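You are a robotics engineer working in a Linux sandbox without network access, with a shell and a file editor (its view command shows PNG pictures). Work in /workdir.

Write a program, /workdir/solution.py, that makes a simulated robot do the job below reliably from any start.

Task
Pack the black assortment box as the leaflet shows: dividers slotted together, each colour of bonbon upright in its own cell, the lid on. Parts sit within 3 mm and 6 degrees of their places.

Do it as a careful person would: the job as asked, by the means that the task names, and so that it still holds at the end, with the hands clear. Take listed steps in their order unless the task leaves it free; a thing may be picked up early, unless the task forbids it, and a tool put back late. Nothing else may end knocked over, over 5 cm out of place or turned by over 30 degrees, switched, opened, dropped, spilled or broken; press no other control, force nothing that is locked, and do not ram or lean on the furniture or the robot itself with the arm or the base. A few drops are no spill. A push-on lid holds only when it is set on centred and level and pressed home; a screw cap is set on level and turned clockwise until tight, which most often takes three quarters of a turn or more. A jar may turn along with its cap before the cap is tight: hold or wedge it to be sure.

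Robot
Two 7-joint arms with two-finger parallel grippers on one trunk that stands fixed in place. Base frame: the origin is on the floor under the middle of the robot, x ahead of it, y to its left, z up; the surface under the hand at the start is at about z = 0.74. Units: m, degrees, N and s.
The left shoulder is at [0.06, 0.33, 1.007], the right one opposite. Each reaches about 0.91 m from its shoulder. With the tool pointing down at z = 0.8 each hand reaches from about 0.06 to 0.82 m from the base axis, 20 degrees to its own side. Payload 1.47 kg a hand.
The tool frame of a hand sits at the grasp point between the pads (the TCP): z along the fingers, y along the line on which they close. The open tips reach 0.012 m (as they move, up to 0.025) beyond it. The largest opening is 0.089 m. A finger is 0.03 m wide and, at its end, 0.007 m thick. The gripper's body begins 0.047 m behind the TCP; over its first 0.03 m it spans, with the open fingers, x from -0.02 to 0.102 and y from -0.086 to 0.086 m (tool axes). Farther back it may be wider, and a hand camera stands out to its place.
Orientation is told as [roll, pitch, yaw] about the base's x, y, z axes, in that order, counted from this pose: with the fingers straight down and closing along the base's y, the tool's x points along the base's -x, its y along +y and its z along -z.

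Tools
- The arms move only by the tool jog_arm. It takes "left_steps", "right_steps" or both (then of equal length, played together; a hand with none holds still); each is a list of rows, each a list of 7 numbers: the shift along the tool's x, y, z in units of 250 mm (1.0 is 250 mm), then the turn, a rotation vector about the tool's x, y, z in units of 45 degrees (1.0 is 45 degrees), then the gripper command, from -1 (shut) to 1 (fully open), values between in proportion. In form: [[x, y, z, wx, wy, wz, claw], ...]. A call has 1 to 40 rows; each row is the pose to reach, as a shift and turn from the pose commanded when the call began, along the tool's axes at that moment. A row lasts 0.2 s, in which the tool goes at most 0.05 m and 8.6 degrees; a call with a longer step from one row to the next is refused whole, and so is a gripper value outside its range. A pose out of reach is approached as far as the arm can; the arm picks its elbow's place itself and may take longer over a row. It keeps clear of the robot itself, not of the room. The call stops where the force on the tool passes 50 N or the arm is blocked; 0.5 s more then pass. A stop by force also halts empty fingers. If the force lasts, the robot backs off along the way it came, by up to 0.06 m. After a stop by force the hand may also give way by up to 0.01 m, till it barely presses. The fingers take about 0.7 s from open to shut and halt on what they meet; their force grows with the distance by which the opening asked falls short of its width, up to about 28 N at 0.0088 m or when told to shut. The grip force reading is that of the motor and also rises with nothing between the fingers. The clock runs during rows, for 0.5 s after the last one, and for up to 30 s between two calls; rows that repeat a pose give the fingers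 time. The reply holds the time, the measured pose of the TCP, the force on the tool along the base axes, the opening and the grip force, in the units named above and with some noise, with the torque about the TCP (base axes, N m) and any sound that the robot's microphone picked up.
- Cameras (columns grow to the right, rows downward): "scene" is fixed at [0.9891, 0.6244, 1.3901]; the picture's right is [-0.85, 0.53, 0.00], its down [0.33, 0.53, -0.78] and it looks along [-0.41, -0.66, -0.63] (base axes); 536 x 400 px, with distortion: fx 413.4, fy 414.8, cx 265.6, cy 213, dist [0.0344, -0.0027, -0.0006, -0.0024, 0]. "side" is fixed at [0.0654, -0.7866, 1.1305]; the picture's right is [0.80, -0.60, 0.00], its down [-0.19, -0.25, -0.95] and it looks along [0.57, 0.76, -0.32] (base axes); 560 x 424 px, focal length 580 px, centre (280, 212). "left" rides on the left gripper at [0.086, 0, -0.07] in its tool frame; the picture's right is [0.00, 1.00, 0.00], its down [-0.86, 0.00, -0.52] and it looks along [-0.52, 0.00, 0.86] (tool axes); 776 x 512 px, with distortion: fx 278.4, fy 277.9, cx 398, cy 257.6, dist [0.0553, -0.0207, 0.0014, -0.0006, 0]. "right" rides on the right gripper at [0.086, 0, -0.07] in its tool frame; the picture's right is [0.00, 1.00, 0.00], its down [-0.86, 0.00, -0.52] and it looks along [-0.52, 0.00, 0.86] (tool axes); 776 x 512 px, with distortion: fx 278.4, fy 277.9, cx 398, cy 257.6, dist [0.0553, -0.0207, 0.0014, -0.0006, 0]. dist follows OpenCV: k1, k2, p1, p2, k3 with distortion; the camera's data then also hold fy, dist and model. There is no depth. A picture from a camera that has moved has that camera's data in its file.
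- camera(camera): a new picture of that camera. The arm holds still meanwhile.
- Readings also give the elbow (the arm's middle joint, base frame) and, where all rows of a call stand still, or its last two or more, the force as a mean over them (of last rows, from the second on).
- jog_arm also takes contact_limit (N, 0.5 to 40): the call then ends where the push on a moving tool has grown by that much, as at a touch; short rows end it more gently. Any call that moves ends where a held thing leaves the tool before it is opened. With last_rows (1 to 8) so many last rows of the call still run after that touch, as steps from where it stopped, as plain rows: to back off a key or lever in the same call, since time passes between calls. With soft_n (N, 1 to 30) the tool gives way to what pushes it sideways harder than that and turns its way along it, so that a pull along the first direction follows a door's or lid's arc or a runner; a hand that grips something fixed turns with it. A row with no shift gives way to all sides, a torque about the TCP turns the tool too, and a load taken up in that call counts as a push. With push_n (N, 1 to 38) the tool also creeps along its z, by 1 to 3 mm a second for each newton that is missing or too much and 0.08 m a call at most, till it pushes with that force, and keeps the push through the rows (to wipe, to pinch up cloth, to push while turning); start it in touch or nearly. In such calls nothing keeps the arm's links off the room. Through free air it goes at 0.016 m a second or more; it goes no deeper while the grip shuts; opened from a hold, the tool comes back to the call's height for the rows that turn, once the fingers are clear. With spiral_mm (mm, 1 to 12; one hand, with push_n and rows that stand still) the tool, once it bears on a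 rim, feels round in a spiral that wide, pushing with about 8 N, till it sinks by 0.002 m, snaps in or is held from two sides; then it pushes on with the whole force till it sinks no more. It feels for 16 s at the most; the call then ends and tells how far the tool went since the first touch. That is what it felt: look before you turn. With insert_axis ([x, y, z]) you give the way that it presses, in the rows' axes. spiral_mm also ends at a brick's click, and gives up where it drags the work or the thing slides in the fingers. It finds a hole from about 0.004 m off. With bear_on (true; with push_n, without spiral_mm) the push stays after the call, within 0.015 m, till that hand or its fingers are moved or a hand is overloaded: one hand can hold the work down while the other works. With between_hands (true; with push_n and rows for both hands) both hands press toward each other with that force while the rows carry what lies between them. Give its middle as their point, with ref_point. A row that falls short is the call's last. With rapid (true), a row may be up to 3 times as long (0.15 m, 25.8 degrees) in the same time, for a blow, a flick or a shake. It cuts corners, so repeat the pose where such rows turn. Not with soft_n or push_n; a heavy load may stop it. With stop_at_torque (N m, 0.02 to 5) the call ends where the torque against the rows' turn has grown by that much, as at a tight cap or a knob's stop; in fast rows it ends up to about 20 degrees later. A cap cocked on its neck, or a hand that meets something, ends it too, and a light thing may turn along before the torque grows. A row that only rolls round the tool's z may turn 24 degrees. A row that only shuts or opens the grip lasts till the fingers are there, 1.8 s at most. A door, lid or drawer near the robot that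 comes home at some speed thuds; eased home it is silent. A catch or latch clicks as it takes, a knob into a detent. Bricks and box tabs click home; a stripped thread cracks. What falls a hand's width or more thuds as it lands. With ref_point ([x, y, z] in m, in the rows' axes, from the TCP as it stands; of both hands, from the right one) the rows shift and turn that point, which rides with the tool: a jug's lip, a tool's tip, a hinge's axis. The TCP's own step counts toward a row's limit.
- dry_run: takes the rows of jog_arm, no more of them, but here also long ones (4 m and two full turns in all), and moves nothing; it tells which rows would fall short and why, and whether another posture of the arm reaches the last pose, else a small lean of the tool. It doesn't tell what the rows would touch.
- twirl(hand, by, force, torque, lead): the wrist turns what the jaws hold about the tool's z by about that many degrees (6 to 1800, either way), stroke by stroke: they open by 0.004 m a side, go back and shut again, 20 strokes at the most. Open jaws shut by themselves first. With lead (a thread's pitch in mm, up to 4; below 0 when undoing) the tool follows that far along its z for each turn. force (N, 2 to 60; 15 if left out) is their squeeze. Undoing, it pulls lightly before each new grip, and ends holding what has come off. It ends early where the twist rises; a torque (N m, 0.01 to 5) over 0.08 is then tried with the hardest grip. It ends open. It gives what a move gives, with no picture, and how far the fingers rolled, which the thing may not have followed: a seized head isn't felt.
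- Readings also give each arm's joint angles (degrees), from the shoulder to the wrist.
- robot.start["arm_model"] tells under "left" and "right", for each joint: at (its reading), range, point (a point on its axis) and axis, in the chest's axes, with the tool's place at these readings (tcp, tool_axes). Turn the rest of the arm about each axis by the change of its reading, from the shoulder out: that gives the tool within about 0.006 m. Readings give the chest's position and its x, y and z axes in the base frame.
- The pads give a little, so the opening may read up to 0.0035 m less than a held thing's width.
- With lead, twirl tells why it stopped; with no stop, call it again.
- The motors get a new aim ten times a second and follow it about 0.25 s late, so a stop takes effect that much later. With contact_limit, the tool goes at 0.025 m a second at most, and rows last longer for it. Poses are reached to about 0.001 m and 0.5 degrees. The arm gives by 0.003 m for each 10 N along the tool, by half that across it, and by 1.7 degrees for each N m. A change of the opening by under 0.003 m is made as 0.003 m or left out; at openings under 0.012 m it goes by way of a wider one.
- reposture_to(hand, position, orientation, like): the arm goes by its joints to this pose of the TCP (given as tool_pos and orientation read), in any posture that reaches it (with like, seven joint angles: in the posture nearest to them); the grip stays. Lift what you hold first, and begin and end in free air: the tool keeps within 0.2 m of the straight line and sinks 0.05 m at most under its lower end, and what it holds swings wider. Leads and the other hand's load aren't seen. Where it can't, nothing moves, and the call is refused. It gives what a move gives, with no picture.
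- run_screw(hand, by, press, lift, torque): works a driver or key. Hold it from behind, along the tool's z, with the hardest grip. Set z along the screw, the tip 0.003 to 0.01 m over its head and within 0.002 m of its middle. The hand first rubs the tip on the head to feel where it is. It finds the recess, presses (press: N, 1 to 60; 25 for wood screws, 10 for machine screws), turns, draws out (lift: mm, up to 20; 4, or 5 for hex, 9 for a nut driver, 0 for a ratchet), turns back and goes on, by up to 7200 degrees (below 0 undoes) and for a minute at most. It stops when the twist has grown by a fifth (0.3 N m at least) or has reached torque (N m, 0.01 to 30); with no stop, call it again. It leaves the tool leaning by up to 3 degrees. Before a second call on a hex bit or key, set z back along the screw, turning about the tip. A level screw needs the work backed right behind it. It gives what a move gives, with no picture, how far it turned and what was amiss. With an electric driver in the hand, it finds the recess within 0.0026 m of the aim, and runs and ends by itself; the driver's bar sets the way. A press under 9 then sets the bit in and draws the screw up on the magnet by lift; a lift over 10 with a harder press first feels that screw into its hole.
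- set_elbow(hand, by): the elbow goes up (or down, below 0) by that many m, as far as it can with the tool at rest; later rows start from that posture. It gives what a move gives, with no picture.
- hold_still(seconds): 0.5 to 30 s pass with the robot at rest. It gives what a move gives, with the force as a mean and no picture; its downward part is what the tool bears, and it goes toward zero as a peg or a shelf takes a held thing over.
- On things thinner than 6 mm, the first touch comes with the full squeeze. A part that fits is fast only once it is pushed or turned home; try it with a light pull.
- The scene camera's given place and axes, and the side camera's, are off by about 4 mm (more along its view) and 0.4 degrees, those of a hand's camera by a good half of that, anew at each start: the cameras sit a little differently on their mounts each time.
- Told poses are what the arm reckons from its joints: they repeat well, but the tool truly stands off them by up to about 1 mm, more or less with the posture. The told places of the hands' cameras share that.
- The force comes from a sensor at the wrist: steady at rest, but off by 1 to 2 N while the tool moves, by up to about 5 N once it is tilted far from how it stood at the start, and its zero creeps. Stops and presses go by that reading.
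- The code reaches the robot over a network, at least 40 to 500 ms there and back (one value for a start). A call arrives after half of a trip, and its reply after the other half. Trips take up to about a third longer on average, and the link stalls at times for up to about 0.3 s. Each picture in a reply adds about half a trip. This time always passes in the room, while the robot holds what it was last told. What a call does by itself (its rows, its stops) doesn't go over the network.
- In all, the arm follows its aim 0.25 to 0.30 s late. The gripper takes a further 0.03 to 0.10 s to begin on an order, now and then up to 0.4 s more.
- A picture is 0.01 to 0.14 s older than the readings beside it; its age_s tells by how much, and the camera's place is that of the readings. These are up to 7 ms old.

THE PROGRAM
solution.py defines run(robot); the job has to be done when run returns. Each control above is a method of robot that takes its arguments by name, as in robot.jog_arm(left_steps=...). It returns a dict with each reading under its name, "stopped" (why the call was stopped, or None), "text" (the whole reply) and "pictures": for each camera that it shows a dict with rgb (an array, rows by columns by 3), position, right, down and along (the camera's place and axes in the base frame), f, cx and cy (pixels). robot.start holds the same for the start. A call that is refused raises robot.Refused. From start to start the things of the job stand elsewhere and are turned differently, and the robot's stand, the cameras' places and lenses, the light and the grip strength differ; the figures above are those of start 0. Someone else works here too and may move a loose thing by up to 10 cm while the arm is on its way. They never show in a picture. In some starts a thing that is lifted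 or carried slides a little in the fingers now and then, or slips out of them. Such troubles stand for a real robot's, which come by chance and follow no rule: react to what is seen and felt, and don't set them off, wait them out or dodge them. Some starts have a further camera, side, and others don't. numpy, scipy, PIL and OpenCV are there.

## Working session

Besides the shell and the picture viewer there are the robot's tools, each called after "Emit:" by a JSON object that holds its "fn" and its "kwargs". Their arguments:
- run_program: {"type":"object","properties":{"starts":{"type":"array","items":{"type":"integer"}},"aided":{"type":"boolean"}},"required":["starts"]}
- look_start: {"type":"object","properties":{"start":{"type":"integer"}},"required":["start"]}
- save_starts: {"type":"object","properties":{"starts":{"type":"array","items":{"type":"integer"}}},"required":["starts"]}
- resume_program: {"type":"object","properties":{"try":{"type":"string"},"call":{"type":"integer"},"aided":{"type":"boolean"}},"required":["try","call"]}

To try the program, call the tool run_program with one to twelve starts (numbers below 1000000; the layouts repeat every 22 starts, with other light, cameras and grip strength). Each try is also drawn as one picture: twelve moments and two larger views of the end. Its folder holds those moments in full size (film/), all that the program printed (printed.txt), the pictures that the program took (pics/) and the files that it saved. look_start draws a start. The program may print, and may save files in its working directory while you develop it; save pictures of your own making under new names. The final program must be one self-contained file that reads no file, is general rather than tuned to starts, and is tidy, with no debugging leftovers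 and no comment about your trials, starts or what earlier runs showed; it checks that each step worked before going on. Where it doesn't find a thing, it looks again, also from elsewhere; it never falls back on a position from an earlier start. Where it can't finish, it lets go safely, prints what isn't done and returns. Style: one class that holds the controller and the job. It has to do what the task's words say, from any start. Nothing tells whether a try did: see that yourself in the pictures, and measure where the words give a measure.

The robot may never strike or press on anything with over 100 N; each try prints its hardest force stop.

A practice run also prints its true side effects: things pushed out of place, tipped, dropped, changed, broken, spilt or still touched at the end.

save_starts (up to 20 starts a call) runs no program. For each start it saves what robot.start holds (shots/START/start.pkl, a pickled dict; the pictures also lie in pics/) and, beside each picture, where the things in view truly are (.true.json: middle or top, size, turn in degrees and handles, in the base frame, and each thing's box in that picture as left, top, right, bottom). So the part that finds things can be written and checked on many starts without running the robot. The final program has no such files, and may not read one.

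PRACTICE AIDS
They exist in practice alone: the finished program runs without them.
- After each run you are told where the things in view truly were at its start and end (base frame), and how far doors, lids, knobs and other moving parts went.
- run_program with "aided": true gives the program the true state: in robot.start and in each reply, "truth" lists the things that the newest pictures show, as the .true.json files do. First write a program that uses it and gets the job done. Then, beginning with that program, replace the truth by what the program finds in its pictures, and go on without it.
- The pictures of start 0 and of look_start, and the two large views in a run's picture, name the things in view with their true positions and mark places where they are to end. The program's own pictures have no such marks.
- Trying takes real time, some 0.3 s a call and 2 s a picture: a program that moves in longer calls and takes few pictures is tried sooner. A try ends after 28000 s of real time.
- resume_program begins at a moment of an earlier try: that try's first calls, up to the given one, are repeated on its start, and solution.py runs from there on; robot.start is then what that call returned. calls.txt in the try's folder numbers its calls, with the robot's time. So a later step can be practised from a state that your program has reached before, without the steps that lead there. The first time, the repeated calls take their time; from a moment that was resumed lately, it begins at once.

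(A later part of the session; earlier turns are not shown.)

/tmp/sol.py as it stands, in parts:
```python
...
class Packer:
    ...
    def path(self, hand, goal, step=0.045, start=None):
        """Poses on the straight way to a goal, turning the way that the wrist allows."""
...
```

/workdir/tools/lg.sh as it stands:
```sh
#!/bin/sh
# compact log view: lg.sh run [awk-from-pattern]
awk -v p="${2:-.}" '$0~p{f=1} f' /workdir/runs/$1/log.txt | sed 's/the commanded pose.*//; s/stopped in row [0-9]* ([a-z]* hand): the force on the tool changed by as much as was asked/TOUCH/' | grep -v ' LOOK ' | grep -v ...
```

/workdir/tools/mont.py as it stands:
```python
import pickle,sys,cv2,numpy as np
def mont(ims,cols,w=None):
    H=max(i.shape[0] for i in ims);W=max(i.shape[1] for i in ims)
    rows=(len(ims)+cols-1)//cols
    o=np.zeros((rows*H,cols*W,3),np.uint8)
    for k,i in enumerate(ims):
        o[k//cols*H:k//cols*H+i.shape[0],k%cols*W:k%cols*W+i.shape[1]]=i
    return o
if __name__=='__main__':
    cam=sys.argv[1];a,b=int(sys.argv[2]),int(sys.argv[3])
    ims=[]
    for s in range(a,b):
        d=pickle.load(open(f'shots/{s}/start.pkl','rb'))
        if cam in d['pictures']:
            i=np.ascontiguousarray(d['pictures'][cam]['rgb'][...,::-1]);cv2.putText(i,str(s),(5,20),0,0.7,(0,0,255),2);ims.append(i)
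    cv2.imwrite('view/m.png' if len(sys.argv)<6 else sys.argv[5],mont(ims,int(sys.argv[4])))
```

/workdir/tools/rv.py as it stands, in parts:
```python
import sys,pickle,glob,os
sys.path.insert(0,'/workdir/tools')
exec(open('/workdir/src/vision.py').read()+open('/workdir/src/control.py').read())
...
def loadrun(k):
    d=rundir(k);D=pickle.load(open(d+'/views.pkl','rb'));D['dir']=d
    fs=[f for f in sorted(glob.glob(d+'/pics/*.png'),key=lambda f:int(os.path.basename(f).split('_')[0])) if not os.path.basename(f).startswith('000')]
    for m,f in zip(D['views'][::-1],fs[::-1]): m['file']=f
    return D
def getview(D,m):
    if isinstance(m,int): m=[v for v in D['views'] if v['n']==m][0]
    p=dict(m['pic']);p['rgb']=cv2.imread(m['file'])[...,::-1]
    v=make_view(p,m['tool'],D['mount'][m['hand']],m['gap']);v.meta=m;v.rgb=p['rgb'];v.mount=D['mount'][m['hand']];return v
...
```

Emit:
{"fn": "run_program", "kwargs": {"starts": [81,100,101,102,103,104,105,106,107,108,109,110], "aided": true}}

```text
start 81: the program ran to its end; ended at 516 s after 283 calls; force stops 0; side effects: none; picture: runs/042_start81/film.png
truly, at the start (base frame, m): long divider middle [0.685, 0.196, 0.755], turned -97.0 degrees; short divider middle [0.606, 0.206, 0.755], turned -97.0 degrees; short divider middle [0.645, 0.201, 0.755], turned -97.0 degrees; lemon bonbon middle [0.545, -0.326, 0.753], turned -24.0 degrees; espresso bonbon middle [0.534, -0.038, 0.753], turned 66.0 degrees; cherry bonbon middle [0.639, -0.184, 0.761], turned 98.0 degrees; apricot bonbon middle [0.537, 0.088, 0.753], turned -147.0 degrees; coconut bonbon middle [0.743, -0.147, 0.753], turned 119.0 degrees; lime bonbon middle [0.738, -0.242, 0.753], turned -64.0 degrees; clear gift lid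 middle [0.863, 0.163, 0.766], turned -101.0 degrees; divider holder middle [0.645, 0.201, 0.746], turned -97.0 degrees; rose bonbon middle [0.602, -0.258, 0.761], turned -90.0 degrees; assortment box middle [0.653, -0.04, 0.751], turned -90.0 degrees; marble slab middle [0.633, -0.285, 0.744], turned -90.0 degrees; blueberry bonbon middle [0.664, -0.312, 0.761], turned -90.0 degrees
truly, at the end (base frame, m): long divider middle [0.654, -0.041, 0.757], turned 90.0 degrees; short divider middle [0.654, -0.02, 0.757], turned 0.0 degrees; short divider middle [0.654, -0.062, 0.757], turned 0.0 degrees; lemon bonbon middle [0.675, -0.083, 0.759], turned 33.0 degrees; espresso bonbon middle [0.634, -0.083, 0.759], turned 37.0 degrees; cherry bonbon middle [0.675, 0.0, 0.759], turned 65.0 degrees; apricot bonbon middle [0.632, -0.04, 0.759], turned 1.0 degrees; coconut bonbon middle [0.633, 0.001, 0.759], turned 93.0 degrees; lime bonbon middle [0.674, -0.042, 0.759], turned -7.0 degrees; clear gift lid middle [0.655, -0.04, 0.772], turned -90.0 degrees; rose bonbon middle [0.602, -0.258, 0.761], turned -90.0 degrees; marble slab middle [0.633, -0.285, 0.744], turned -90.0 degrees; blueberry bonbon middle [0.664, -0.312, 0.761], turned -90.0 degrees; divider holder middle [0.644, 0.201, 0.746], turned -97.0 degrees

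start 100: the program ran to its end; ended at 306 s after 169 calls; force stops 0; side effects: none; picture: runs/042_start100/film.png
truly, at the start (base frame, m): long divider middle [0.579, 0.144, 0.755], turned -79.0 degrees; short divider middle [0.5, 0.13, 0.755], turned -79.0 degrees; short divider middle [0.54, 0.137, 0.755], turned -79.0 degrees; lemon bonbon middle [0.657, -0.474, 0.753], turned -123.0 degrees; espresso bonbon middle [0.734, -0.239, 0.753], turned -59.0 degrees; cherry bonbon middle [0.448, -0.287, 0.753], turned -60.0 degrees; apricot bonbon middle [0.755, -0.046, 0.753], turned -81.0 degrees; coconut bonbon middle [0.491, -0.178, 0.753], turned -162.0 degrees; lime bonbon middle [0.492, -0.086, 0.753], turned -96.0 degrees; clear gift lid middle [0.793, 0.192, 0.766], turned -12.0 degrees; divider holder middle [0.54, 0.137, 0.746], turned -79.0 degrees; rose bonbon middle [0.602, -0.258, 0.761], turned -90.0 degrees; assortment box middle [0.653, -0.04, 0.751], turned -90.0 degrees; marble slab middle [0.633, -0.285, 0.744], turned -90.0 degrees; blueberry bonbon middle [0.664, -0.312, 0.761], turned -90.0 degrees
truly, at the end (base frame, m): long divider middle [0.654, -0.041, 0.757], turned -90.0 degrees; short divider middle [0.654, -0.019, 0.757], turned 0.0 degrees; short divider middle [0.654, -0.062, 0.757], turned -180.0 degrees; lemon bonbon middle [0.675, -0.083, 0.759], turned -60.0 degrees; espresso bonbon middle [0.632, -0.083, 0.759], turned -116.0 degrees; cherry bonbon middle [0.675, 0.002, 0.759], turned -123.0 degrees; apricot bonbon middle [0.634, -0.04, 0.759], turned -84.0 degrees; coconut bonbon middle [0.633, 0.002, 0.759], turned -98.0 degrees; lime bonbon middle [0.674, -0.042, 0.759], turned -89.0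 degrees; clear gift lid middle [0.655, -0.042, 0.772], turned -90.0 degrees; rose bonbon middle [0.602, -0.258, 0.761], turned -90.0 degrees; marble slab middle [0.633, -0.285, 0.744], turned -90.0 degrees; blueberry bonbon middle [0.664, -0.312, 0.761], turned -90.0 degrees; divider holder middle [0.539, 0.137, 0.746], turned -79.0 degrees

start 101: the program ran to its end; ended at 313 s after 168 calls; force stops 0; side effects: none; picture: runs/042_start101/film.png
truly, at the start (base frame, m): long divider middle [0.651, 0.268, 0.755], turned -71.0 degrees; short divider middle [0.575, 0.242, 0.755], turned -71.0 degrees; short divider middle [0.613, 0.255, 0.755], turned -71.0 degrees; lemon bonbon middle [0.702, 0.123, 0.753], turned 107.0 degrees; espresso bonbon middle [0.465, 0.092, 0.753], turned 144.0 degrees; cherry bonbon middle [0.382, -0.331, 0.753], turned -137.0 degrees; apricot bonbon middle [0.572, -0.302, 0.761], turned 76.0 degrees; coconut bonbon middle [0.458, 0.007, 0.753], turned -92.0 degrees; lime bonbon middle [0.717, -0.075, 0.753], turned -135.0 degrees; clear gift lid middle [0.819, 0.223, 0.766], turned 89.0 degrees; divider holder middle [0.613, 0.255, 0.746], turned -71.0 degrees; assortment box middle [0.603, 0.01, 0.751], turned -90.0 degrees; rose bonbon middle [0.582, -0.218, 0.761], turned -97.0 degrees; marble slab middle [0.61, -0.249, 0.744], turned -97.0 degrees; blueberry bonbon middle [0.637, -0.279, 0.761], turned -97.0 degrees
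truly, at the end (base frame, m): long divider middle [0.604, 0.011, 0.757], turned -90.0 degrees; short divider middle [0.604, -0.01, 0.757], turned 0.0 degrees; short divider middle [0.604, 0.032, 0.757], turned 0.0 degrees; lemon bonbon middle [0.626, -0.031, 0.759], turned -44.0 degrees; espresso bonbon middle [0.584, -0.031, 0.759], turned 60.0 degrees; cherry bonbon middle [0.625, 0.053, 0.759], turned -52.0 degrees; apricot bonbon middle [0.581, 0.01, 0.759], turned -19.0 degrees; coconut bonbon middle [0.582, 0.052, 0.759], turned -86.0 degrees; lime bonbon middle [0.625, 0.01, 0.759], turned -136.0 degrees; clear gift lid middle [0.604, 0.01, 0.772], turned 90.0 degrees; blueberry bonbon middle [0.637, -0.279, 0.761], turned -97.0 degrees; rose bonbon middle [0.582, -0.218, 0.761], turned -97.0 degrees; divider holder middle [0.613, 0.255, 0.746], turned -71.0 degrees; marble slab middle [0.61, -0.249, 0.744], turned -97.0 degrees

start 102: the program ran to its end; ended at 321 s after 161 calls; force stops 0; side effects: none; picture: runs/042_start102/film.png
truly, at the start (base frame, m): long divider middle [0.594, 0.203, 0.755], turned -84.0 degrees; short divider middle [0.515, 0.194, 0.755], turned -84.0 degrees; short divider middle [0.554, 0.198, 0.755], turned -84.0 degrees; lemon bonbon middle [0.457, 0.077, 0.753], turned -11.0 degrees; espresso bonbon middle [0.723, -0.216, 0.753], turned 3.0 degrees; cherry bonbon middle [0.48, -0.35, 0.753], turned 24.0 degrees; apricot bonbon middle [0.54, -0.371, 0.761], turned 7.0 degrees; coconut bonbon middle [0.461, -0.065, 0.753], turned -123.0 degrees; lime bonbon middle [0.452, -0.01, 0.753], turned 119.0 degrees; clear gift lid middle [0.786, 0.178, 0.766], turned 4.0 degrees; divider holder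 middle [0.554, 0.198, 0.746], turned -84.0 degrees; rose bonbon middle [0.552, -0.258, 0.761], turned -90.0 degrees; marble slab middle [0.583, -0.285, 0.744], turned -90.0 degrees; blueberry bonbon middle [0.614, -0.312, 0.761], turned -90.0 degrees; assortment box middle [0.603, -0.04, 0.751], turned -90.0 degrees
truly, at the end (base frame, m): long divider middle [0.604, -0.041, 0.757], turned -90.0 degrees; short divider middle [0.605, -0.02, 0.757], turned 0.0 degrees; short divider middle [0.604, -0.062, 0.757], turned 0.0 degrees; lemon bonbon middle [0.624, -0.083, 0.759], turned 77.0 degrees; espresso bonbon middle [0.583, -0.083, 0.759], turned 2.0 degrees; cherry bonbon middle [0.624, 0.001, 0.759], turned 23.0 degrees; apricot bonbon middle [0.583, -0.041, 0.759], turned 74.0 degrees; coconut bonbon middle [0.584, 0.001, 0.759], turned 28.0 degrees; lime bonbon middle [0.625, -0.042, 0.759], turned 144.0 degrees; clear gift lid middle [0.605, -0.042, 0.772], turned -90.0 degrees; rose bonbon middle [0.552, -0.258, 0.761], turned -90.0 degrees; blueberry bonbon middle [0.614, -0.312, 0.761], turned -90.0 degrees; marble slab middle [0.583, -0.285, 0.744], turned -90.0 degrees; divider holder middle [0.554, 0.198, 0.746], turned -84.0 degrees

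start 103: the program ran to its end; ended at 307 s after 169 calls; force stops 0; side effects: none; picture: runs/042_start103/film.png
truly, at the start (base frame, m): long divider middle [0.685, 0.196, 0.755], turned -97.0 degrees; short divider middle [0.606, 0.206, 0.755], turned -97.0 degrees; short divider middle [0.645, 0.201, 0.755], turned -97.0 degrees; lemon bonbon middle [0.545, -0.326, 0.753], turned -24.0 degrees; espresso bonbon middle [0.534, -0.038, 0.753], turned 66.0 degrees; cherry bonbon middle [0.639, -0.184, 0.761], turned 98.0 degrees; apricot bonbon middle [0.537, 0.088, 0.753], turned -147.0 degrees; coconut bonbon middle [0.743, -0.147, 0.753], turned 119.0 degrees; lime bonbon middle [0.738, -0.242, 0.753], turned -64.0 degrees; clear gift lid middle [0.863, 0.163, 0.766], turned -101.0 degrees; rose bonbon middle [0.602, -0.258, 0.761], turned -90.0 degrees; divider holder middle [0.645, 0.201, 0.746], turned -97.0 degrees; marble slab middle [0.633, -0.285, 0.744], turned -90.0 degrees; blueberry bonbon middle [0.664, -0.312, 0.761], turned -90.0 degrees; assortment box middle [0.653, -0.04, 0.751], turned -90.0 degrees
truly, at the end (base frame, m): long divider middle [0.654, -0.041, 0.757], turned -90.0 degrees; short divider middle [0.653, -0.02, 0.757], turned 0.0 degrees; short divider middle [0.653, -0.062, 0.757], turned 0.0 degrees; lemon bonbon middle [0.675, -0.083, 0.759], turned 31.0 degrees; espresso bonbon middle [0.632, -0.082, 0.759], turned 65.0 degrees; cherry bonbon middle [0.675, 0.001, 0.759], turned -175.0 degrees; apricot bonbon middle [0.633, -0.042, 0.759], turned 6.0 degrees; coconut bonbon middle [0.634, 0.002, 0.759], turned 88.0 degrees; lime bonbon middle [0.675, -0.041, 0.759], turned 81.0 degrees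; clear gift lid middle [0.653, -0.042, 0.772], turned -90.0 degrees; rose bonbon middle [0.602, -0.258, 0.761], turned -90.0 degrees; marble slab middle [0.633, -0.285, 0.744], turned -90.0 degrees; blueberry bonbon middle [0.664, -0.312, 0.761], turned -90.0 degrees; divider holder middle [0.645, 0.201, 0.746], turned -97.0 degrees

start 104: the program ran to its end; ended at 355 s after 177 calls; force stops 0; side effects: none; picture: runs/042_start104/film.png
truly, at the start (base frame, m): long divider middle [0.572, 0.136, 0.755], turned -92.0 degrees; short divider middle [0.492, 0.138, 0.755], turned -92.0 degrees; short divider middle [0.532, 0.137, 0.755], turned -92.0 degrees; lemon bonbon middle [0.54, -0.026, 0.753], turned -80.0 degrees; espresso bonbon middle [0.658, -0.126, 0.753], turned 18.0 degrees; cherry bonbon middle [0.668, -0.187, 0.753], turned -24.0 degrees; apricot bonbon middle [0.786, -0.078, 0.753], turned 138.0 degrees; coconut bonbon middle [0.634, 0.116, 0.753], turned -128.0 degrees; lime bonbon middle [0.588, -0.179, 0.761], turned -97.0 degrees; clear gift lid middle [0.742, 0.198, 0.766], turned -99.0 degrees; rose bonbon middle [0.497, -0.209, 0.761], turned -115.0 degrees; blueberry bonbon middle [0.531, -0.284, 0.761], turned -115.0 degrees; divider holder middle [0.532, 0.137, 0.746], turned -92.0 degrees; marble slab middle [0.514, -0.247, 0.744], turned -115.0 degrees; assortment box middle [0.653, 0.01, 0.751], turned -90.0 degrees
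truly, at the end (base frame, m): long divider middle [0.653, 0.009, 0.757], turned -90.0 degrees; short divider middle [0.653, 0.03, 0.757], turned 0.0 degrees; short divider middle [0.653, -0.012, 0.757], turned 0.0 degrees; lemon bonbon middle [0.673, -0.034, 0.759], turned -146.0 degrees; espresso bonbon middle [0.631, -0.034, 0.759], turned 111.0 degrees; cherry bonbon middle [0.674, 0.05, 0.759], turned 6.0 degrees; apricot bonbon middle [0.631, 0.009, 0.759], turned 144.0 degrees; coconut bonbon middle [0.633, 0.051, 0.759], turned -133.0 degrees; lime bonbon middle [0.674, 0.008, 0.759], turned -12.0 degrees; clear gift lid middle [0.653, 0.008, 0.772], turned -90.0 degrees; blueberry bonbon middle [0.531, -0.284, 0.761], turned -115.0 degrees; marble slab middle [0.514, -0.247, 0.744], turned -115.0 degrees; rose bonbon middle [0.497, -0.209, 0.761], turned -115.0 degrees; divider holder middle [0.531, 0.137, 0.746], turned -92.0 degrees

start 105: the program ran to its end; ended at 338 s after 174 calls; force stops 0; side effects: none; picture: runs/042_start105/film.png
truly, at the start (base frame, m): long divider middle [0.678, 0.231, 0.755], turned -110.0 degrees; short divider middle [0.603, 0.259, 0.755], turned -110.0 degrees; short divider middle [0.64, 0.245, 0.755], turned -110.0 degrees; lemon bonbon middle [0.49, -0.171, 0.753], turned 57.0 degrees; espresso bonbon middle [0.733, -0.066, 0.753], turned -43.0 degrees; cherry bonbon middle [0.593, -0.306, 0.761], turned 110.0 degrees; apricot bonbon middle [0.491, 0.014, 0.753], turned -74.0 degrees; coconut bonbon middle [0.439, -0.354, 0.753], turned 88.0 degrees; lime bonbon middle [0.745, -0.247, 0.753], turned -49.0 degrees; clear gift lid middle [0.878, 0.231, 0.766], turned 90.0 degrees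; rose bonbon middle [0.602, -0.174, 0.761], turned -91.0 degrees; marble slab middle [0.633, -0.201, 0.744], turned -91.0 degrees; blueberry bonbon middle [0.663, -0.229, 0.761], turned -91.0 degrees; divider holder middle [0.64, 0.245, 0.746], turned -110.0 degrees; assortment box middle [0.653, 0.06, 0.751], turned -90.0 degrees
truly, at the end (base frame, m): long divider middle [0.654, 0.059, 0.757], turned 90.0 degrees; short divider middle [0.654, 0.08, 0.757], turned 0.0 degrees; short divider middle [0.654, 0.038, 0.757], turned 180.0 degrees; lemon bonbon middle [0.675, 0.017, 0.759], turned -35.0 degrees; espresso bonbon middle [0.632, 0.017, 0.759], turned -73.0 degrees; cherry bonbon middle [0.674, 0.101, 0.759], turned 112.0 degrees; apricot bonbon middle [0.633, 0.059, 0.759], turned -74.0 degrees; coconut bonbon middle [0.632, 0.102, 0.759], turned -179.0 degrees; lime bonbon middle [0.673, 0.059, 0.759], turned -17.0 degrees; clear gift lid middle [0.654, 0.059, 0.772], turned 90.0 degrees; divider holder middle [0.64, 0.245, 0.746], turned -110.0 degrees; rose bonbon middle [0.602, -0.174, 0.761], turned -91.0 degrees; blueberry bonbon middle [0.663, -0.229, 0.761], turned -91.0 degrees; marble slab middle [0.633, -0.201, 0.744], turned -91.0 degrees

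start 106: the program ran to its end; ended at 314 s after 173 calls; force stops 0; side effects: none; picture: runs/042_start106/film.png
truly, at the start (base frame, m): long divider middle [0.646, 0.197, 0.755], turned -113.0 degrees; short divider middle [0.572, 0.228, 0.755], turned -113.0 degrees; short divider middle [0.609, 0.213, 0.755], turned -113.0 degrees; lemon bonbon middle [0.523, 0.0, 0.753], turned -167.0 degrees; espresso bonbon middle [0.633, -0.147, 0.753], turned -94.0 degrees; cherry bonbon middle [0.53, -0.079, 0.753], turned 1.0 degrees; apricot bonbon middle [0.476, 0.065, 0.753], turned 2.0 degrees; coconut bonbon middle [0.385, -0.326, 0.753], turned -5.0 degrees; lime bonbon middle [0.491, -0.227, 0.753], turned -87.0 degrees; clear gift lid middle [0.828, 0.205, 0.766], turned -29.0 degrees; divider holder middle [0.609, 0.213, 0.746], turned -113.0 degrees; rose bonbon middle [0.602, -0.258, 0.761], turned -90.0 degrees; marble slab middle [0.633, -0.285, 0.744], turned -90.0 degrees; assortment box middle [0.653, -0.04, 0.751], turned -90.0 degrees; blueberry bonbon middle [0.664, -0.312, 0.761], turned -90.0 degrees
truly, at the end (base frame, m): long divider middle [0.654, -0.04, 0.757], turned 90.0 degrees; short divider middle [0.654, -0.019, 0.757], turned 180.0 degrees; short divider middle [0.654, -0.062, 0.757], turned 180.0 degrees; lemon bonbon middle [0.675, -0.083, 0.759], turned -133.0 degrees; espresso bonbon middle [0.632, -0.082, 0.759], turned -179.0 degrees; cherry bonbon middle [0.675, 0.001, 0.759], turned 90.0 degrees; apricot bonbon middle [0.633, -0.041, 0.759], turned 62.0 degrees; coconut bonbon middle [0.633, 0.002, 0.759], turned 83.0 degrees; lime bonbon middle [0.675, -0.041, 0.759], turned 64.0 degrees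; clear gift lid middle [0.655, -0.04, 0.772], turned -90.0 degrees; rose bonbon middle [0.602, -0.258, 0.761], turned -90.0 degrees; marble slab middle [0.633, -0.285, 0.744], turned -90.0 degrees; blueberry bonbon middle [0.664, -0.312, 0.761], turned -90.0 degrees; divider holder middle [0.609, 0.213, 0.746], turned -113.0 degrees

start 107: the program ran to its end; ended at 310 s after 161 calls; force stops 0; side effects: none; picture: runs/042_start107/film.png
truly, at the start (base frame, m): long divider middle [0.705, 0.257, 0.755], turned -98.0 degrees; short divider middle [0.626, 0.269, 0.755], turned -98.0 degrees; short divider middle [0.665, 0.263, 0.755], turned -98.0 degrees; lemon bonbon middle [0.706, -0.088, 0.753], turned -163.0 degrees; espresso bonbon middle [0.465, -0.111, 0.753], turned -48.0 degrees; cherry bonbon middle [0.406, -0.212, 0.753], turned -84.0 degrees; apricot bonbon middle [0.553, 0.173, 0.753], turned -139.0 degrees; coconut bonbon middle [0.502, 0.023, 0.753], turned 126.0 degrees; lime bonbon middle [0.711, -0.229, 0.753], turned -11.0 degrees; clear gift lid middle [0.853, 0.257, 0.766], turned -103.0 degrees; rose bonbon middle [0.552, -0.208, 0.761], turned -90.0 degrees; marble slab middle [0.583, -0.235, 0.744], turned -90.0 degrees; blueberry bonbon middle [0.614, -0.262, 0.761], turned -90.0 degrees; assortment box middle [0.603, 0.01, 0.751], turned -90.0 degrees; divider holder middle [0.665, 0.263, 0.746], turned -98.0 degrees
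truly, at the end (base frame, m): long divider middle [0.604, 0.009, 0.757], turned -90.0 degrees; short divider middle [0.603, 0.03, 0.757], turned 0.0 degrees; short divider middle [0.604, -0.012, 0.757], turned -180.0 degrees; lemon bonbon middle [0.625, -0.032, 0.759], turned 136.0 degrees; espresso bonbon middle [0.583, -0.034, 0.759], turned -139.0 degrees; cherry bonbon middle [0.625, 0.051, 0.759], turned 72.0 degrees; apricot bonbon middle [0.583, 0.01, 0.759], turned 13.0 degrees; coconut bonbon middle [0.582, 0.051, 0.759], turned 10.0 degrees; lime bonbon middle [0.626, 0.01, 0.759], turned -14.0 degrees; clear gift lid middle [0.604, 0.008, 0.772], turned -90.0 degrees; rose bonbon middle [0.552, -0.208, 0.761], turned -90.0 degrees; blueberry bonbon middle [0.614, -0.262, 0.761], turned -90.0 degrees; marble slab middle [0.583, -0.235, 0.744], turned -90.0 degrees; divider holder middle [0.665, 0.263, 0.746], turned -99.0 degrees

start 108: the program ran to its end; ended at 322 s after 181 calls; force stops 0; side effects: none; picture: runs/042_start108/film.png
truly, at the start (base frame, m): long divider middle [0.611, 0.249, 0.755], turned -75.0 degrees; short divider middle [0.533, 0.228, 0.755], turned -75.0 degrees; short divider middle [0.572, 0.238, 0.755], turned -75.0 degrees; lemon bonbon middle [0.386, -0.067, 0.753], turned 70.0 degrees; espresso bonbon middle [0.507, 0.071, 0.753], turned -145.0 degrees; cherry bonbon middle [0.412, 0.012, 0.753], turned -96.0 degrees; apricot bonbon middle [0.466, -0.236, 0.753], turned 167.0 degrees; coconut bonbon middle [0.656, -0.39, 0.753], turned 145.0 degrees; lime bonbon middle [0.679, -0.208, 0.753], turned -166.0 degrees; clear gift lid middle [0.757, 0.143, 0.766], turned -100.0 degrees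; divider holder middle [0.572, 0.238, 0.746], turned -75.0 degrees; rose bonbon middle [0.552, -0.208, 0.761], turned -90.0 degrees; marble slab middle [0.583, -0.235, 0.744], turned -90.0 degrees; assortment box middle [0.603, 0.01, 0.751], turned -90.0 degrees; blueberry bonbon middle [0.614, -0.262, 0.761], turned -90.0 degrees
truly, at the end (base frame, m): long divider middle [0.604, 0.009, 0.757], turned -90.0 degrees; short divider middle [0.604, -0.013, 0.757], turned 0.0 degrees; short divider middle [0.604, 0.029, 0.757], turned 0.0 degrees; lemon bonbon middle [0.625, -0.034, 0.759], turned 157.0 degrees; espresso bonbon middle [0.584, -0.034, 0.759], turned -6.0 degrees; cherry bonbon middle [0.625, 0.051, 0.759], turned 52.0 degrees; apricot bonbon middle [0.583, 0.009, 0.759], turned 171.0 degrees; coconut bonbon middle [0.582, 0.05, 0.759], turned -125.0 degrees; lime bonbon middle [0.626, 0.009, 0.759], turned -170.0 degrees; clear gift lid middle [0.605, 0.008, 0.772], turned -90.0 degrees; divider holder middle [0.571, 0.238, 0.746], turned -75.0 degrees; rose bonbon middle [0.552, -0.208, 0.761], turned -90.0 degrees; blueberry bonbon middle [0.614, -0.262, 0.761], turned -90.0 degrees; marble slab middle [0.583, -0.235, 0.744], turned -90.0 degrees

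start 109: the program ran to its end; ended at 396 s after 213 calls; force stops 0; side effects: none; picture: runs/042_start109/film.png
truly, at the start (base frame, m): long divider middle [0.585, 0.163, 0.755], turned -64.0 degrees; short divider middle [0.513, 0.127, 0.755], turned -64.0 degrees; short divider middle [0.549, 0.145, 0.755], turned -64.0 degrees; lemon bonbon middle [0.798, -0.366, 0.753], turned 33.0 degrees; espresso bonbon middle [0.69, -0.164, 0.757], turned 113.0 degrees; cherry bonbon middle [0.737, -0.382, 0.753], turned -131.0 degrees; apricot bonbon middle [0.44, -0.159, 0.753], turned -164.0 degrees; coconut bonbon middle [0.503, -0.308, 0.753], turned -156.0 degrees; lime bonbon middle [0.497, -0.092, 0.753], turned 48.0 degrees; clear gift lid middle [0.823, 0.305, 0.766], turned 128.0 degrees; rose bonbon middle [0.602, -0.258, 0.761], turned -90.0 degrees; marble slab middle [0.633, -0.285, 0.744], turned -90.0 degrees; blueberry bonbon middle [0.664, -0.312, 0.761], turned -90.0 degrees; assortment box middle [0.653, -0.04, 0.751], turned -90.0 degrees; divider holder middle [0.549, 0.145, 0.746], turned -64.0 degrees
truly, at the end (base frame, m): long divider middle [0.654, -0.04, 0.757], turned -90.0 degrees; short divider middle [0.654, -0.019, 0.757], turned 0.0 degrees; short divider middle [0.654, -0.061, 0.757], turned 0.0 degrees; lemon bonbon middle [0.674, -0.084, 0.759], turned 61.0 degrees; espresso bonbon middle [0.632, -0.082, 0.759], turned 14.0 degrees; cherry bonbon middle [0.674, 0.0, 0.759], turned -99.0 degrees; apricot bonbon middle [0.632, -0.04, 0.759], turned 136.0 degrees; coconut bonbon middle [0.632, 0.002, 0.759], turned -8.0 degrees; lime bonbon middle [0.675, -0.041, 0.759], turned 55.0 degrees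; clear gift lid middle [0.655, -0.041, 0.772], turned 90.0 degrees; rose bonbon middle [0.602, -0.258, 0.761], turned -90.0 degrees; marble slab middle [0.633, -0.285, 0.744], turned -90.0 degrees; blueberry bonbon middle [0.664, -0.312, 0.761], turned -90.0 degrees; divider holder middle [0.549, 0.145, 0.746], turned -64.0 degrees

start 110: the program ran to its end; ended at 408 s after 187 calls; force stops 0; side effects: none; picture: runs/042_start110/film.png
truly, at the start (base frame, m): long divider middle [0.636, 0.201, 0.755], turned -92.0 degrees; short divider middle [0.556, 0.203, 0.755], turned -92.0 degrees; short divider middle [0.596, 0.202, 0.755], turned -92.0 degrees; lemon bonbon middle [0.432, 0.042, 0.753], turned 23.0 degrees; espresso bonbon middle [0.606, -0.443, 0.753], turned -84.0 degrees; cherry bonbon middle [0.786, -0.134, 0.753], turned -52.0 degrees; apricot bonbon middle [0.546, -0.053, 0.753], turned -141.0 degrees; coconut bonbon middle [0.462, -0.385, 0.753], turned -57.0 degrees; lime bonbon middle [0.523, -0.296, 0.761], turned -30.0 degrees; clear gift lid middle [0.745, 0.262, 0.766], turned -100.0 degrees; rose bonbon middle [0.538, -0.226, 0.761], turned -85.0 degrees; blueberry bonbon middle [0.605, -0.275, 0.761], turned -85.0 degrees; marble slab middle [0.572, -0.251, 0.744], turned -85.0 degrees; divider holder middle [0.596, 0.202, 0.746], turned -92.0 degrees; assortment box middle [0.653, -0.04, 0.751], turned -90.0 degrees
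truly, at the end (base frame, m): long divider middle [0.654, -0.041, 0.757], turned -90.0 degrees; short divider middle [0.655, -0.02, 0.757], turned 0.0 degrees; short divider middle [0.654, -0.062, 0.757], turned 0.0 degrees; lemon bonbon middle [0.675, -0.083, 0.759], turned -96.0 degrees; espresso bonbon middle [0.632, -0.083, 0.759], turned -22.0 degrees; cherry bonbon middle [0.675, 0.002, 0.759], turned -53.0 degrees; apricot bonbon middle [0.633, -0.041, 0.759], turned 7.0 degrees; coconut bonbon middle [0.634, 0.001, 0.759], turned -59.0 degrees; lime bonbon middle [0.676, -0.04, 0.759], turned -3.0 degrees; clear gift lid middle [0.654, -0.042, 0.772], turned 90.0 degrees; rose bonbon middle [0.538, -0.226, 0.761], turned -85.0 degrees; blueberry bonbon middle [0.605, -0.275, 0.761], turned -85.0 degrees; marble slab middle [0.572, -0.251, 0.744], turned -85.0 degrees; divider holder middle [0.596, 0.202, 0.746], turned -92.0 degrees
```

```bash
cd /workdir; for r in $(ls runs | grep '^042'); do echo $r $(grep '!!' runs/$r/log.txt | grep -v REPOSTURE | sed 's/.*!! *//' | cut -c1-32 | tr '\n' ';'); done
```

```text
042_start100 nudge;nudge;
042_start101 left hand out of reach, approach;left hand out of reach, approach;nudge;nudge;
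042_start102
042_start103 nudge;CELL none lemon [674.2 -83.2] TR;
042_start104 nudge;nudge;
042_start105 nudge;nudge;
042_start106 nudge;
042_start107 nudge;
042_start108 nudge;take failed espresso;search_box espresso;search espresso;
042_start109 stopped in row 13 (right hand): ;start_afresh lime right;search lime;stopped in row 10 (right hand): ;start_afresh lime right;search lime;take failed apricot;stopped in row 11 (right hand): ;start_afresh apricot right;search apricot;CELL none apricot [633.0 -39.8] ;CELL none apricot [632.8 -40.0] ;CELL none apricot [633.1 -39.9] ;search_box apricot;search apricot;nudge;
042_start110 nudge;
042_start81 stopped in row 5 (left hand): th;start_afresh long divider left;search long divider;hand_over;stopped in row 18 (left hand): t;start_afresh long divider left;search long divider;take failed long divider;take failed long divider;take failed long divider;take failed long divider;take failed long divider;take failed long divider;take failed long divider;take failed long divider;take failed long divider;hand_over;stopped in row 16 (left hand): t;start_afresh long divider left;search long divider;hand_over;nudge;
```

```bash
cd /workdir; tools/lg.sh 042_start81 . 210 | awk '/PUT short/{exit} {print}' | grep -E 'PLAN|!!|fallen|confirm|study|set_gap' | sed 's/long divider/LD/g' | cut -c1-250 | head -70; grep -B2 -A1 '!! left hand out' runs/042_start101/log.txt | cut -c1-330
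```

```text
   PLAN LD [686 195 743] lean 0 left yaw 83 tilt 6 cost 2.27 crowd 2.26 room 0.134 twist -87 spare 0.086
   FIT confirm LD [684.9 196.2 743.4] y83.1 l0.0 d[-0.9 0.8 0.8][-0.0 -0.0 -0.0] 0.93/78 TRUE [685 196 755] y-97 t0
   FIT study LD [684.9 195.9 743.8] y83.0 l0.0 d[-0.0 -0.3 0.4][0.0 -0.0 -0.1] 0.98/164 TRUE [685 196 755] y-97 t0
   FIT study LD [684.9 195.8 743.9] y83.0 l0.0 d[-0.0 -0.0 0.0][0.0 0.0 -0.0] 0.95/80 TRUE [685 196 755] y-97 t0
15 t27 take/close_on/set_gap l [684.6 198.8 779.0] e[-0.4 0.1 -0.2]0.2 F[0.2 0.1 0.2] g2.5/24.9 q[30 -28 -105]
16 t29 slide_home/carry/travel l [684.5 198.8 840.3] e[31.2 238.6 24.9]7.2 F[-0.1 -0.3 -0.4] g0.0/22.5 q[30 -29 -102] !! stopped in row 5 (left hand): the held thing left the tool; 
   !! start_afresh LD left
17 t30 start_afresh/empty/let_go/set_gap l [684.8 198.8 840.7] e[0.3 0.0 0.4]0.1 F[0.2 0.0 0.0] g20.1/0.1 q[30 -29 -102]
   !! search LD
   FIT fallen LD [685.2 196.0 751.6] y83.1 l90.0 d[0.0 0.0 0.0][0.0 -0.0 -0.0] 0.90/130 TRUE [674 198 753] y-97 t90
   PLAN LD [685 196 752] lean 90 left yaw 83 tilt -0 cost 4.34 crowd 4.49 room 0.164 twist -89 spare 0.099
   FIT confirm LD [685.2 195.8 752.7] y83.2 l89.8 d[-0.1 -0.2 1.2][0.2 -0.0 0.1] 0.96/54 TRUE [674 198 753] y-97 t90
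   FIT study LD [685.2 196.0 752.7] y83.2 l90.0 d[0.1 0.3 -0.0][-0.2 -0.0 0.3] 0.96/104 TRUE [674 198 753] y-97 t90
   FIT study LD [685.3 196.4 752.6] y83.2 l90.1 d[0.1 0.4 -0.1][-0.1 -0.0 0.2] 0.96/50 TRUE [674 198 753] y-97 t90
29 t50 take/close_on/set_gap l [680.2 247.0 777.3] e[0.1 0.0 0.2]0.0 F[0.6 -0.1 -0.1] g22.0/17.7 q[29 -28 -103]
   !! hand_over
31 t55 hand_over/travel l [530.3 89.4 853.9] e[70.3 74.4 -6.1]33.9 F[0.4 0.2 -0.1] g19.2/0.1 q[41 -29 -42] !! stopped in row 18 (left hand): the held thing left the tool; 
   !! start_afresh LD left
32 t56 start_afresh/empty/let_go/set_gap l [530.4 89.5 854.2] e[0.1 0.1 0.3]0.2 F[0.4 -0.1 -0.1] g28.5/0.0 q[41 -29 -42]
   !! search LD
   FIT fallen LD [565.1 73.7 742.3] y-176.4 l90.0 d[0.0 0.0 0.0][0.0 0.0 -0.0] 0.80/104 TRUE [566 63 741] y4 t90
   PLAN LD [565 74 742] lean 90 left yaw -176 tilt 0 cost 1.49 crowd 1.68 room 0.105 twist 30 spare 0.122
   FIT confirm LD [563.4 73.9 740.3] y-176.4 l90.3 d[-1.7 0.2 -2.0][-0.3 0.1 0.2] 0.97/70 TRUE [566 63 741] y4 t90
   FIT study LD [563.6 73.9 740.7] y-176.4 l89.9 d[0.1 0.1 0.5][0.3 -0.0 0.0] 0.94/136 TRUE [566 63 741] y4 t90
   FIT study LD [563.4 74.0 740.7] y-176.4 l89.7 d[-0.1 0.0 -0.1][0.2 -0.0 -0.1] 0.92/66 TRUE [566 63 741] y4 t90
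42 t71 take/let_go/set_gap l [600.1 65.2 770.2] e[-0.2 -0.1 0.0]0.1 F[0.5 0.0 0.6] g28.5/0.1 q[50 -29 14]
   !! take failed LD
   PLAN LD [565 52 741] lean 90 right yaw -176 tilt 0 cost 1.87 crowd 1.94 room 0.093 twist -32 spare 0.045
   FIT confirm LD [564.1 52.0 739.0] y-176.6 l90.0 d[-0.9 -0.0 -1.8][0.0 -0.1 -0.0] 0.97/70 TRUE [566 63 741] y4 t90
   FIT study LD [564.3 52.0 739.9] y-176.5 l89.8 d[0.2 0.1 0.9][-0.2 0.0 0.6] 0.77/111 TRUE [566 63 741] y4 t90
   FIT study LD [564.7 52.1 740.4] y-176.4 l89.9 d[0.4 0.1 0.5][0.1 0.1 -0.2] 0.67/48 TRUE [566 63 741] y4 t90
49 t86 take/let_go/set_gap r [612.8 65.9 770.1] e[-0.1 0.0 0.0]0.0 F[0.2 -0.2 0.3] g27.6/0.1 q[48 -21 23]
   !! take failed LD
   PLAN LD [564 52 740] lean 90 right yaw -177 tilt -0 cost 2.58 crowd 2.66 room 0.105 twist -33 spare 0.055
   FIT confirm LD [564.4 51.8 740.0] y-176.5 l89.8 d[0.1 -0.2 0.1][-0.2 0.0 -0.7] 0.92/66 TRUE [566 63 741] y4 t90
   FIT study LD [564.6 51.9 740.5] y-176.5 l90.0 d[0.2 0.1 0.5][0.2 0.0 0.1] 0.85/123 TRUE [566 63 741] y4 t90
   FIT study LD [564.8 51.9 740.8] y-176.5 l90.1 d[0.2 0.0 0.3][0.1 0.0 -0.0] 0.79/57 TRUE [566 63 741] y4 t90
60 t97 take/close_on/set_gap r [600.4 63.5 770.1] e[-0.2 -1.2 0.1]0.1 F[0.9 -1.3 2.6] g18.9/0.6 q[49 -20 23]
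61 t98 take/let_go/set_gap r [599.6 64.6 770.1] e[-1.0 -0.1 0.1]0.1 F[-0.3 1.3 2.3] g27.9/0.0 q[50 -20 23]
   !! take failed LD
   PLAN LD [565 52 741] lean 90 right yaw -177 tilt 0 cost 5.40 crowd 5.47 room 0.093 twist -32 spare 0.046
   FIT confirm LD [564.3 52.3 740.7] y-176.5 l90.3 d[-0.2 0.4 0.1][0.3 -0.0 0.0] 0.92/66 TRUE [566 63 741] y4 t90
   FIT study LD [564.5 52.1 740.8] y-176.4 l90.4 d[0.1 -0.2 0.2][0.1 0.1 -0.0] 0.80/115 TRUE [566 63 741] y4 t90
   FIT study LD [565.4 52.0 740.4] y-176.5 l90.1 d[0.9 -0.1 -0.4][-0.3 -0.1 0.8] 0.65/47 TRUE [566 63 741] y4 t90
67 t106 take/let_go/set_gap r [613.0 66.3 770.2] e[0.0 0.2 0.1]0.0 F[0.2 0.0 0.4] g27.9/0.0 q[48 -20 24]
   !! take failed LD
   PLAN LD [564 52 741] lean 90 right yaw -176 tilt 1 cost 5.67 crowd 5.76 room 0.109 twist -33 spare 0.057
   FIT confirm LD [564.8 52.0 740.4] y-176.5 l89.8 d[0.3 -0.1 -0.4][-0.2 -0.1 0.1] 0.92/66 TRUE [566 63 741] y4 t90
   FIT study LD [564.8 52.0 740.8] y-176.5 l89.5 d[0.0 0.0 0.4][-0.2 -0.0 -0.2] 0.85/122 TRUE [566 63 741] y4 t90
   FIT study LD [564.4 52.0 740.4] y-176.5 l89.6 d[-0.4 -0.0 -0.4][0.1 0.0 0.2] 0.78/56 TRUE [566 63 741] y4 t90
73 t112 take/let_go/set_gap r [600.4 64.8 770.1] e[0.0 0.0 0.1]0.0 F[0.0 0.0 0.5] g27.9/0.1 q[48 -19 23]
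   !! take failed LD
   PLAN LD [565 52 741] lean 90 right yaw -177 tilt 1 cost 8.02 crowd 8.21 room 0.192 twist -37 spare 0.129
   FIT confirm LD [565.1 52.0 740.6] y-176.5 l90.3 d[0.3 -0.0 -0.3][0.3 0.0 -0.1] 0.96/54 TRUE [566 63 741] y4 t90
   FIT study LD [564.9 52.1 740.1] y-176.4 l90.4 d[-0.3 0.1 -0.5][0.1 0.1 -0.0] 0.96/108 TRUE [566 63 741] y4 t90
   FIT study LD [565.7 52.3 740.6] y-176.4 l90.5 d[0.8 0.2 0.5][0.1 -0.1 0.4] 0.96/54 TRUE [566 63 741] y4 t90
79 t120 take/let_go/set_gap r [513.5 60.7 784.3] e[0.2 -0.1 0.1]0.0 F[0.2 -0.1 0.3] g27.9/0.1 q[57 -19 28]
   !! take failed LD
   PLAN LD [565 52 741] lean 90 right yaw -177 tilt 1 cost 8.14 crowd 8.33 room 0.192 twist -37 spare 0.129
   FIT confirm LD [565.2 51.7 740.3] y-176.5 l90.4 d[0.4 -0.4 -0.6][0.4 -0.0 0.1] 0.96/54 TRUE [566 63 741] y4 t90
   FIT study LD [565.4 52.0 740.5] y-176.4 l90.2 d[0.2 0.3 0.2][-0.2 0.1 0.0] 0.89/100 TRUE [566 63 741] y4 t90
   FIT study LD [565.8 52.1 740.6] y-176.5 l90.1 d[0.4 0.1 0.1][-0.1 -0.1 0.3] 0.89/50 TRUE [566 63 741] y4 t90
85 t126 take/let_go/set_gap r [514.7 59.8 783.0] e[0.9 0.7 0.5]0.1 F[0.2 0.0 0.0] g27.9/0.1 q[56 -18 28]
   !! take failed LD
   PLAN LD [564 74 740] lean 90 left yaw -176 tilt 1 cost 8.63 crowd 8.80 room 0.093 twist 29 spare 0.113
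   FIT confirm LD [563.2 73.8 739.7] y-176.4 l89.7 d[-0.8 -0.2 -0.8][0.3 -0.0 -0.1] 0.97/70 TRUE [566 63 741] y4 t90
   FIT study LD [563.3 73.8 740.5] y-176.4 l89.4 d[0.0 0.0 0.8][0.3 -0.0 -0.2] 0.85/122 TRUE [566 63 741] y4 t90
   FIT study LD [563.0 73.9 740.4] y-176.4 l89.6 d[-0.3 0.0 -0.1][-0.2 -0.0 -0.0] 0.85/61 TRUE [566 63 741] y4 t90
92 t140 take/let_go/set_gap l [613.6 66.0 770.1] e[0.0 -0.1 1.1]0.3 F[-0.6 1.1 2.7] g28.5/0.0 q[49 -29 13]
   !! take failed LD
   FIT stance lemon [702.0 124.7 751.8] y-0.0 l0.0 d[-0.2 -0.6 -1.4][-0.0 0.0 -0.0] 0.84/86 TRUE [702 123 753] y107 t0
84 t151 take/close_on/set_gap l [702.0 125.1 775.3] e[-0.2 -0.2 0.2]0.1 F[0.2 0.3 0.2] g27.2/7.0 q[172 -135 82]
85 t156 drop_in/carry/travel l [629.8 -19.9 840.9] e[6.0 12.0 23.2]10.4 F[0.2 -0.2 0.0] g27.2/6.7 q[176 -93 -35] !! left hand out of reach, approached as far as the arm can: row 24 (row 24: joint 1 at its end (1 is at the shoulder); short by 0.004 m and 3.0 degrees)
86 t157 drop_in/carry/travel l [627.6 -22.1 834.0] e[3.8 9.8 16.3]7.2 F[0.1 -0.2 -0.1] g27.2/7.3 q[175 -89 -38] !! left hand out of reach, approached as far as the arm can: row 1 (row 1: joint 1 at its end (1 is at the shoulder); short by 0.006 m and 2.0 degrees)
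87 t161 drop_in/carry/travel/rest l [378.9 458.8 980.4] e[-1.1 -1.2 0.4]0.2 F[0.3 0.0 0.1] g27.2/6.4 q[73 -55 34]
```

```bash
cd /workdir; grep -E '^(3[89]|4[0-9]|5[0-9]|6[0-9]|7[0-9]|9[3-9]|10[0-9]|11[0-9]) t' runs/042_start81/log.txt | grep -v -E 'park|let_go' | sed 's/ q\[.*\]//; s/the commanded pose.*//; s/stopped in row [0-9]* ([a-z]* hand): the force on the tool changed by as much as was asked/TOUCH/' | cut -c1-150; tools/lg.sh 042_start81 '^92 ' 200 | grep PLAN | head -4; cat > /tmp/t.py <<'E'
import sys; sys.path.insert(0,'/workdir/tools')
from rv import *
D=loadrun('042_start81')
ims=[]
for m in D['views']:
    if m['n'] in (35,39,41,48,53,78):
        im=getview(D,m).rgb[...,::-1].copy(); cv2.putText(im,str(m['n']),(5,25),0,0.8,(0,0,255),2); ims.append(im)
cv2.imwrite('/tmp/o.png',mont(ims,2))
E
python /tmp/t.py
```

```text
38 t67 take/travel l [603.2 65.2 817.0] e[0.7 0.1 0.7]0.2 F[-0.2 -0.2 0.0] g28.5/0.1
40 t70 take l [600.3 65.3 770.2] e[-0.5 0.3 0.8]0.3 F[0.7 0.0 0.8] g28.5/0.0 TOUCH; 
45 t81 take/travel r [613.8 66.6 816.9] e[0.2 0.6 1.8]0.3 F[0.1 0.0 0.5] g27.6/0.1
47 t85 take r [612.9 65.9 770.1] e[-0.2 -0.0 1.8]0.3 F[0.2 0.0 0.8] g27.6/0.1 TOUCH; 
51 t88 take/travel r [600.1 65.3 814.3] e[-0.5 0.1 0.5]0.3 F[0.1 0.2 0.5] g27.6/0.0
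53 t91 take r [600.0 65.3 770.2] e[-0.3 0.4 0.9]0.1 F[-0.3 0.0 2.1] g27.6/0.0
55 t92 take/close_on/settle r [600.9 65.4 769.9] e[0.3 0.3 1.2]0.2 F[-2.3 -0.2 4.3] g27.6/0.1
56 t93 take/close_on/settle r [600.9 65.5 769.9] e[0.4 0.6 1.9]0.2 F[-1.2 -0.4 4.2] g27.9/0.0
57 t94 take/close_on/settle r [600.9 65.5 769.9] e[0.6 0.9 2.6]0.3 F[-2.2 0.0 5.5] g27.6/0.1
58 t95 take/close_on/settle r [600.8 64.7 769.9] e[0.7 0.3 3.2]0.3 F[-1.2 -0.1 6.4] g27.9/0.3
59 t96 take/close_on r [600.6 64.7 770.0] e[-0.1 -0.4 7.3]0.3 F[0.0 0.4 1.7] g27.6/0.1 TOUCH; 
60 t97 take/close_on/set_gap r [600.4 63.5 770.1] e[-0.2 -1.2 0.1]0.1 F[0.9 -1.3 2.6] g18.9/0.6
63 t101 take/travel r [612.5 65.7 814.8] e[-0.7 -0.1 -0.0]0.4 F[0.0 0.0 0.0] g27.9/0.1
65 t104 take r [613.0 66.1 770.1] e[-0.3 -0.3 0.2]0.4 F[0.5 0.2 0.4] g27.9/0.0 TOUCH; 
69 t108 take/travel r [600.3 64.8 814.2] e[0.3 -0.6 -0.8]0.4 F[0.3 -0.3 0.1] g27.9/0.1
71 t111 take r [600.4 64.8 770.0] e[-0.4 -0.3 0.4]0.4 F[0.1 0.1 0.6] g27.9/0.1 TOUCH; 
75 t116 take/travel r [513.4 59.9 814.7] e[-0.0 0.0 0.5]0.3 F[0.2 0.2 0.2] g27.9/0.1
77 t119 take r [513.3 60.8 784.2] e[-0.9 0.8 15.5]0.2 F[0.3 -0.2 0.1] g27.9/0.1 TOUCH; 
94 t143 take/travel l [514.2 59.2 813.7] e[0.1 -0.6 -0.1]0.2 F[-0.1 0.5 -0.5] g28.5/0.0
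96 t146 take l [515.1 59.1 782.1] e[-0.2 -0.9 12.4]0.3 F[0.4 0.5 -0.4] g28.5/0.1 TOUCH; 
100 t154 take/travel l [513.8 59.7 814.4] e[0.2 0.0 0.2]0.5 F[0.3 0.2 -0.3] g28.5/0.1
102 t158 take l [516.7 60.4 769.9] e[0.0 0.4 0.1]0.4 F[0.2 0.5 -0.3] g28.5/0.0
104 t159 take/close_on/settle l [516.5 60.6 769.0] e[-0.3 0.6 -0.0]0.2 F[-0.1 0.3 -0.3] g28.5/0.2
105 t161 take/close_on l [516.6 60.3 765.1] e[0.1 0.1 2.2]0.4 F[0.1 0.6 -0.1] g28.5/0.0 TOUCH; 
106 t162 take/close_on/set_gap l [516.6 60.1 765.4] e[0.0 -0.2 0.3]0.0 F[0.1 0.4 -0.4] g22.0/17.2
107 t164 hand_over l [516.4 60.1 777.3] e[-0.4 -0.1 0.2]0.0 F[0.1 0.2 -0.1] g22.0/18.1
108 t167 hand_over/travel l [498.0 45.0 848.6] e[38.0 30.0 -11.4]118.5 F[0.5 0.8 -0.3] g19.5/0.0 !! stopped in row 16 (left hand): the held thing left
111 t172 start_afresh/search/look_down/travel l [506.8 61.9 880.1] e[0.6 0.0 -0.0]0.2 F[0.4 0.3 -0.6] g28.5/0.1
113 t175 start_afresh/search/look_down/travel l [543.5 140.4 880.0] e[-0.2 -0.2 -0.1]0.2 F[0.4 0.2 0.0] g28.5/0.1
115 t182 take/travel l [492.1 55.0 814.4] e[-0.0 0.5 -0.4]0.3 F[-0.1 1.0 -1.1] g28.5/0.1
117 t186 take l [492.1 52.6 769.8] e[-0.1 -0.5 0.3]0.3 F[0.3 0.5 0.1] g28.5/0.0
119 t187 take/close_on/settle l [492.9 52.0 767.8] e[1.0 -0.3 -0.1]0.3 F[0.2 0.6 -0.3] g28.5/0.1
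   PLAN long divider [564 74 740] lean 90 left yaw -176 tilt 1 cost 8.64 crowd 8.86 room 0.192 twist 34 spare 0.198
   PLAN long divider [565 52 741] lean 90 left yaw 4 tilt -0 cost 10.71 crowd 9.90 room 0.249 twist -146 spare 0.198
   PLAN long divider [500 104 740] lean 90 left yaw -112 tilt -1 cost 0.60 crowd 0.81 room 0.246 twist 101 spare 0.213
   PLAN long divider [510 5 834] lean 45 right yaw 180 tilt -0 cost -0.32 crowd 0.00 room 0.216 twist -15 spare 0.251
```

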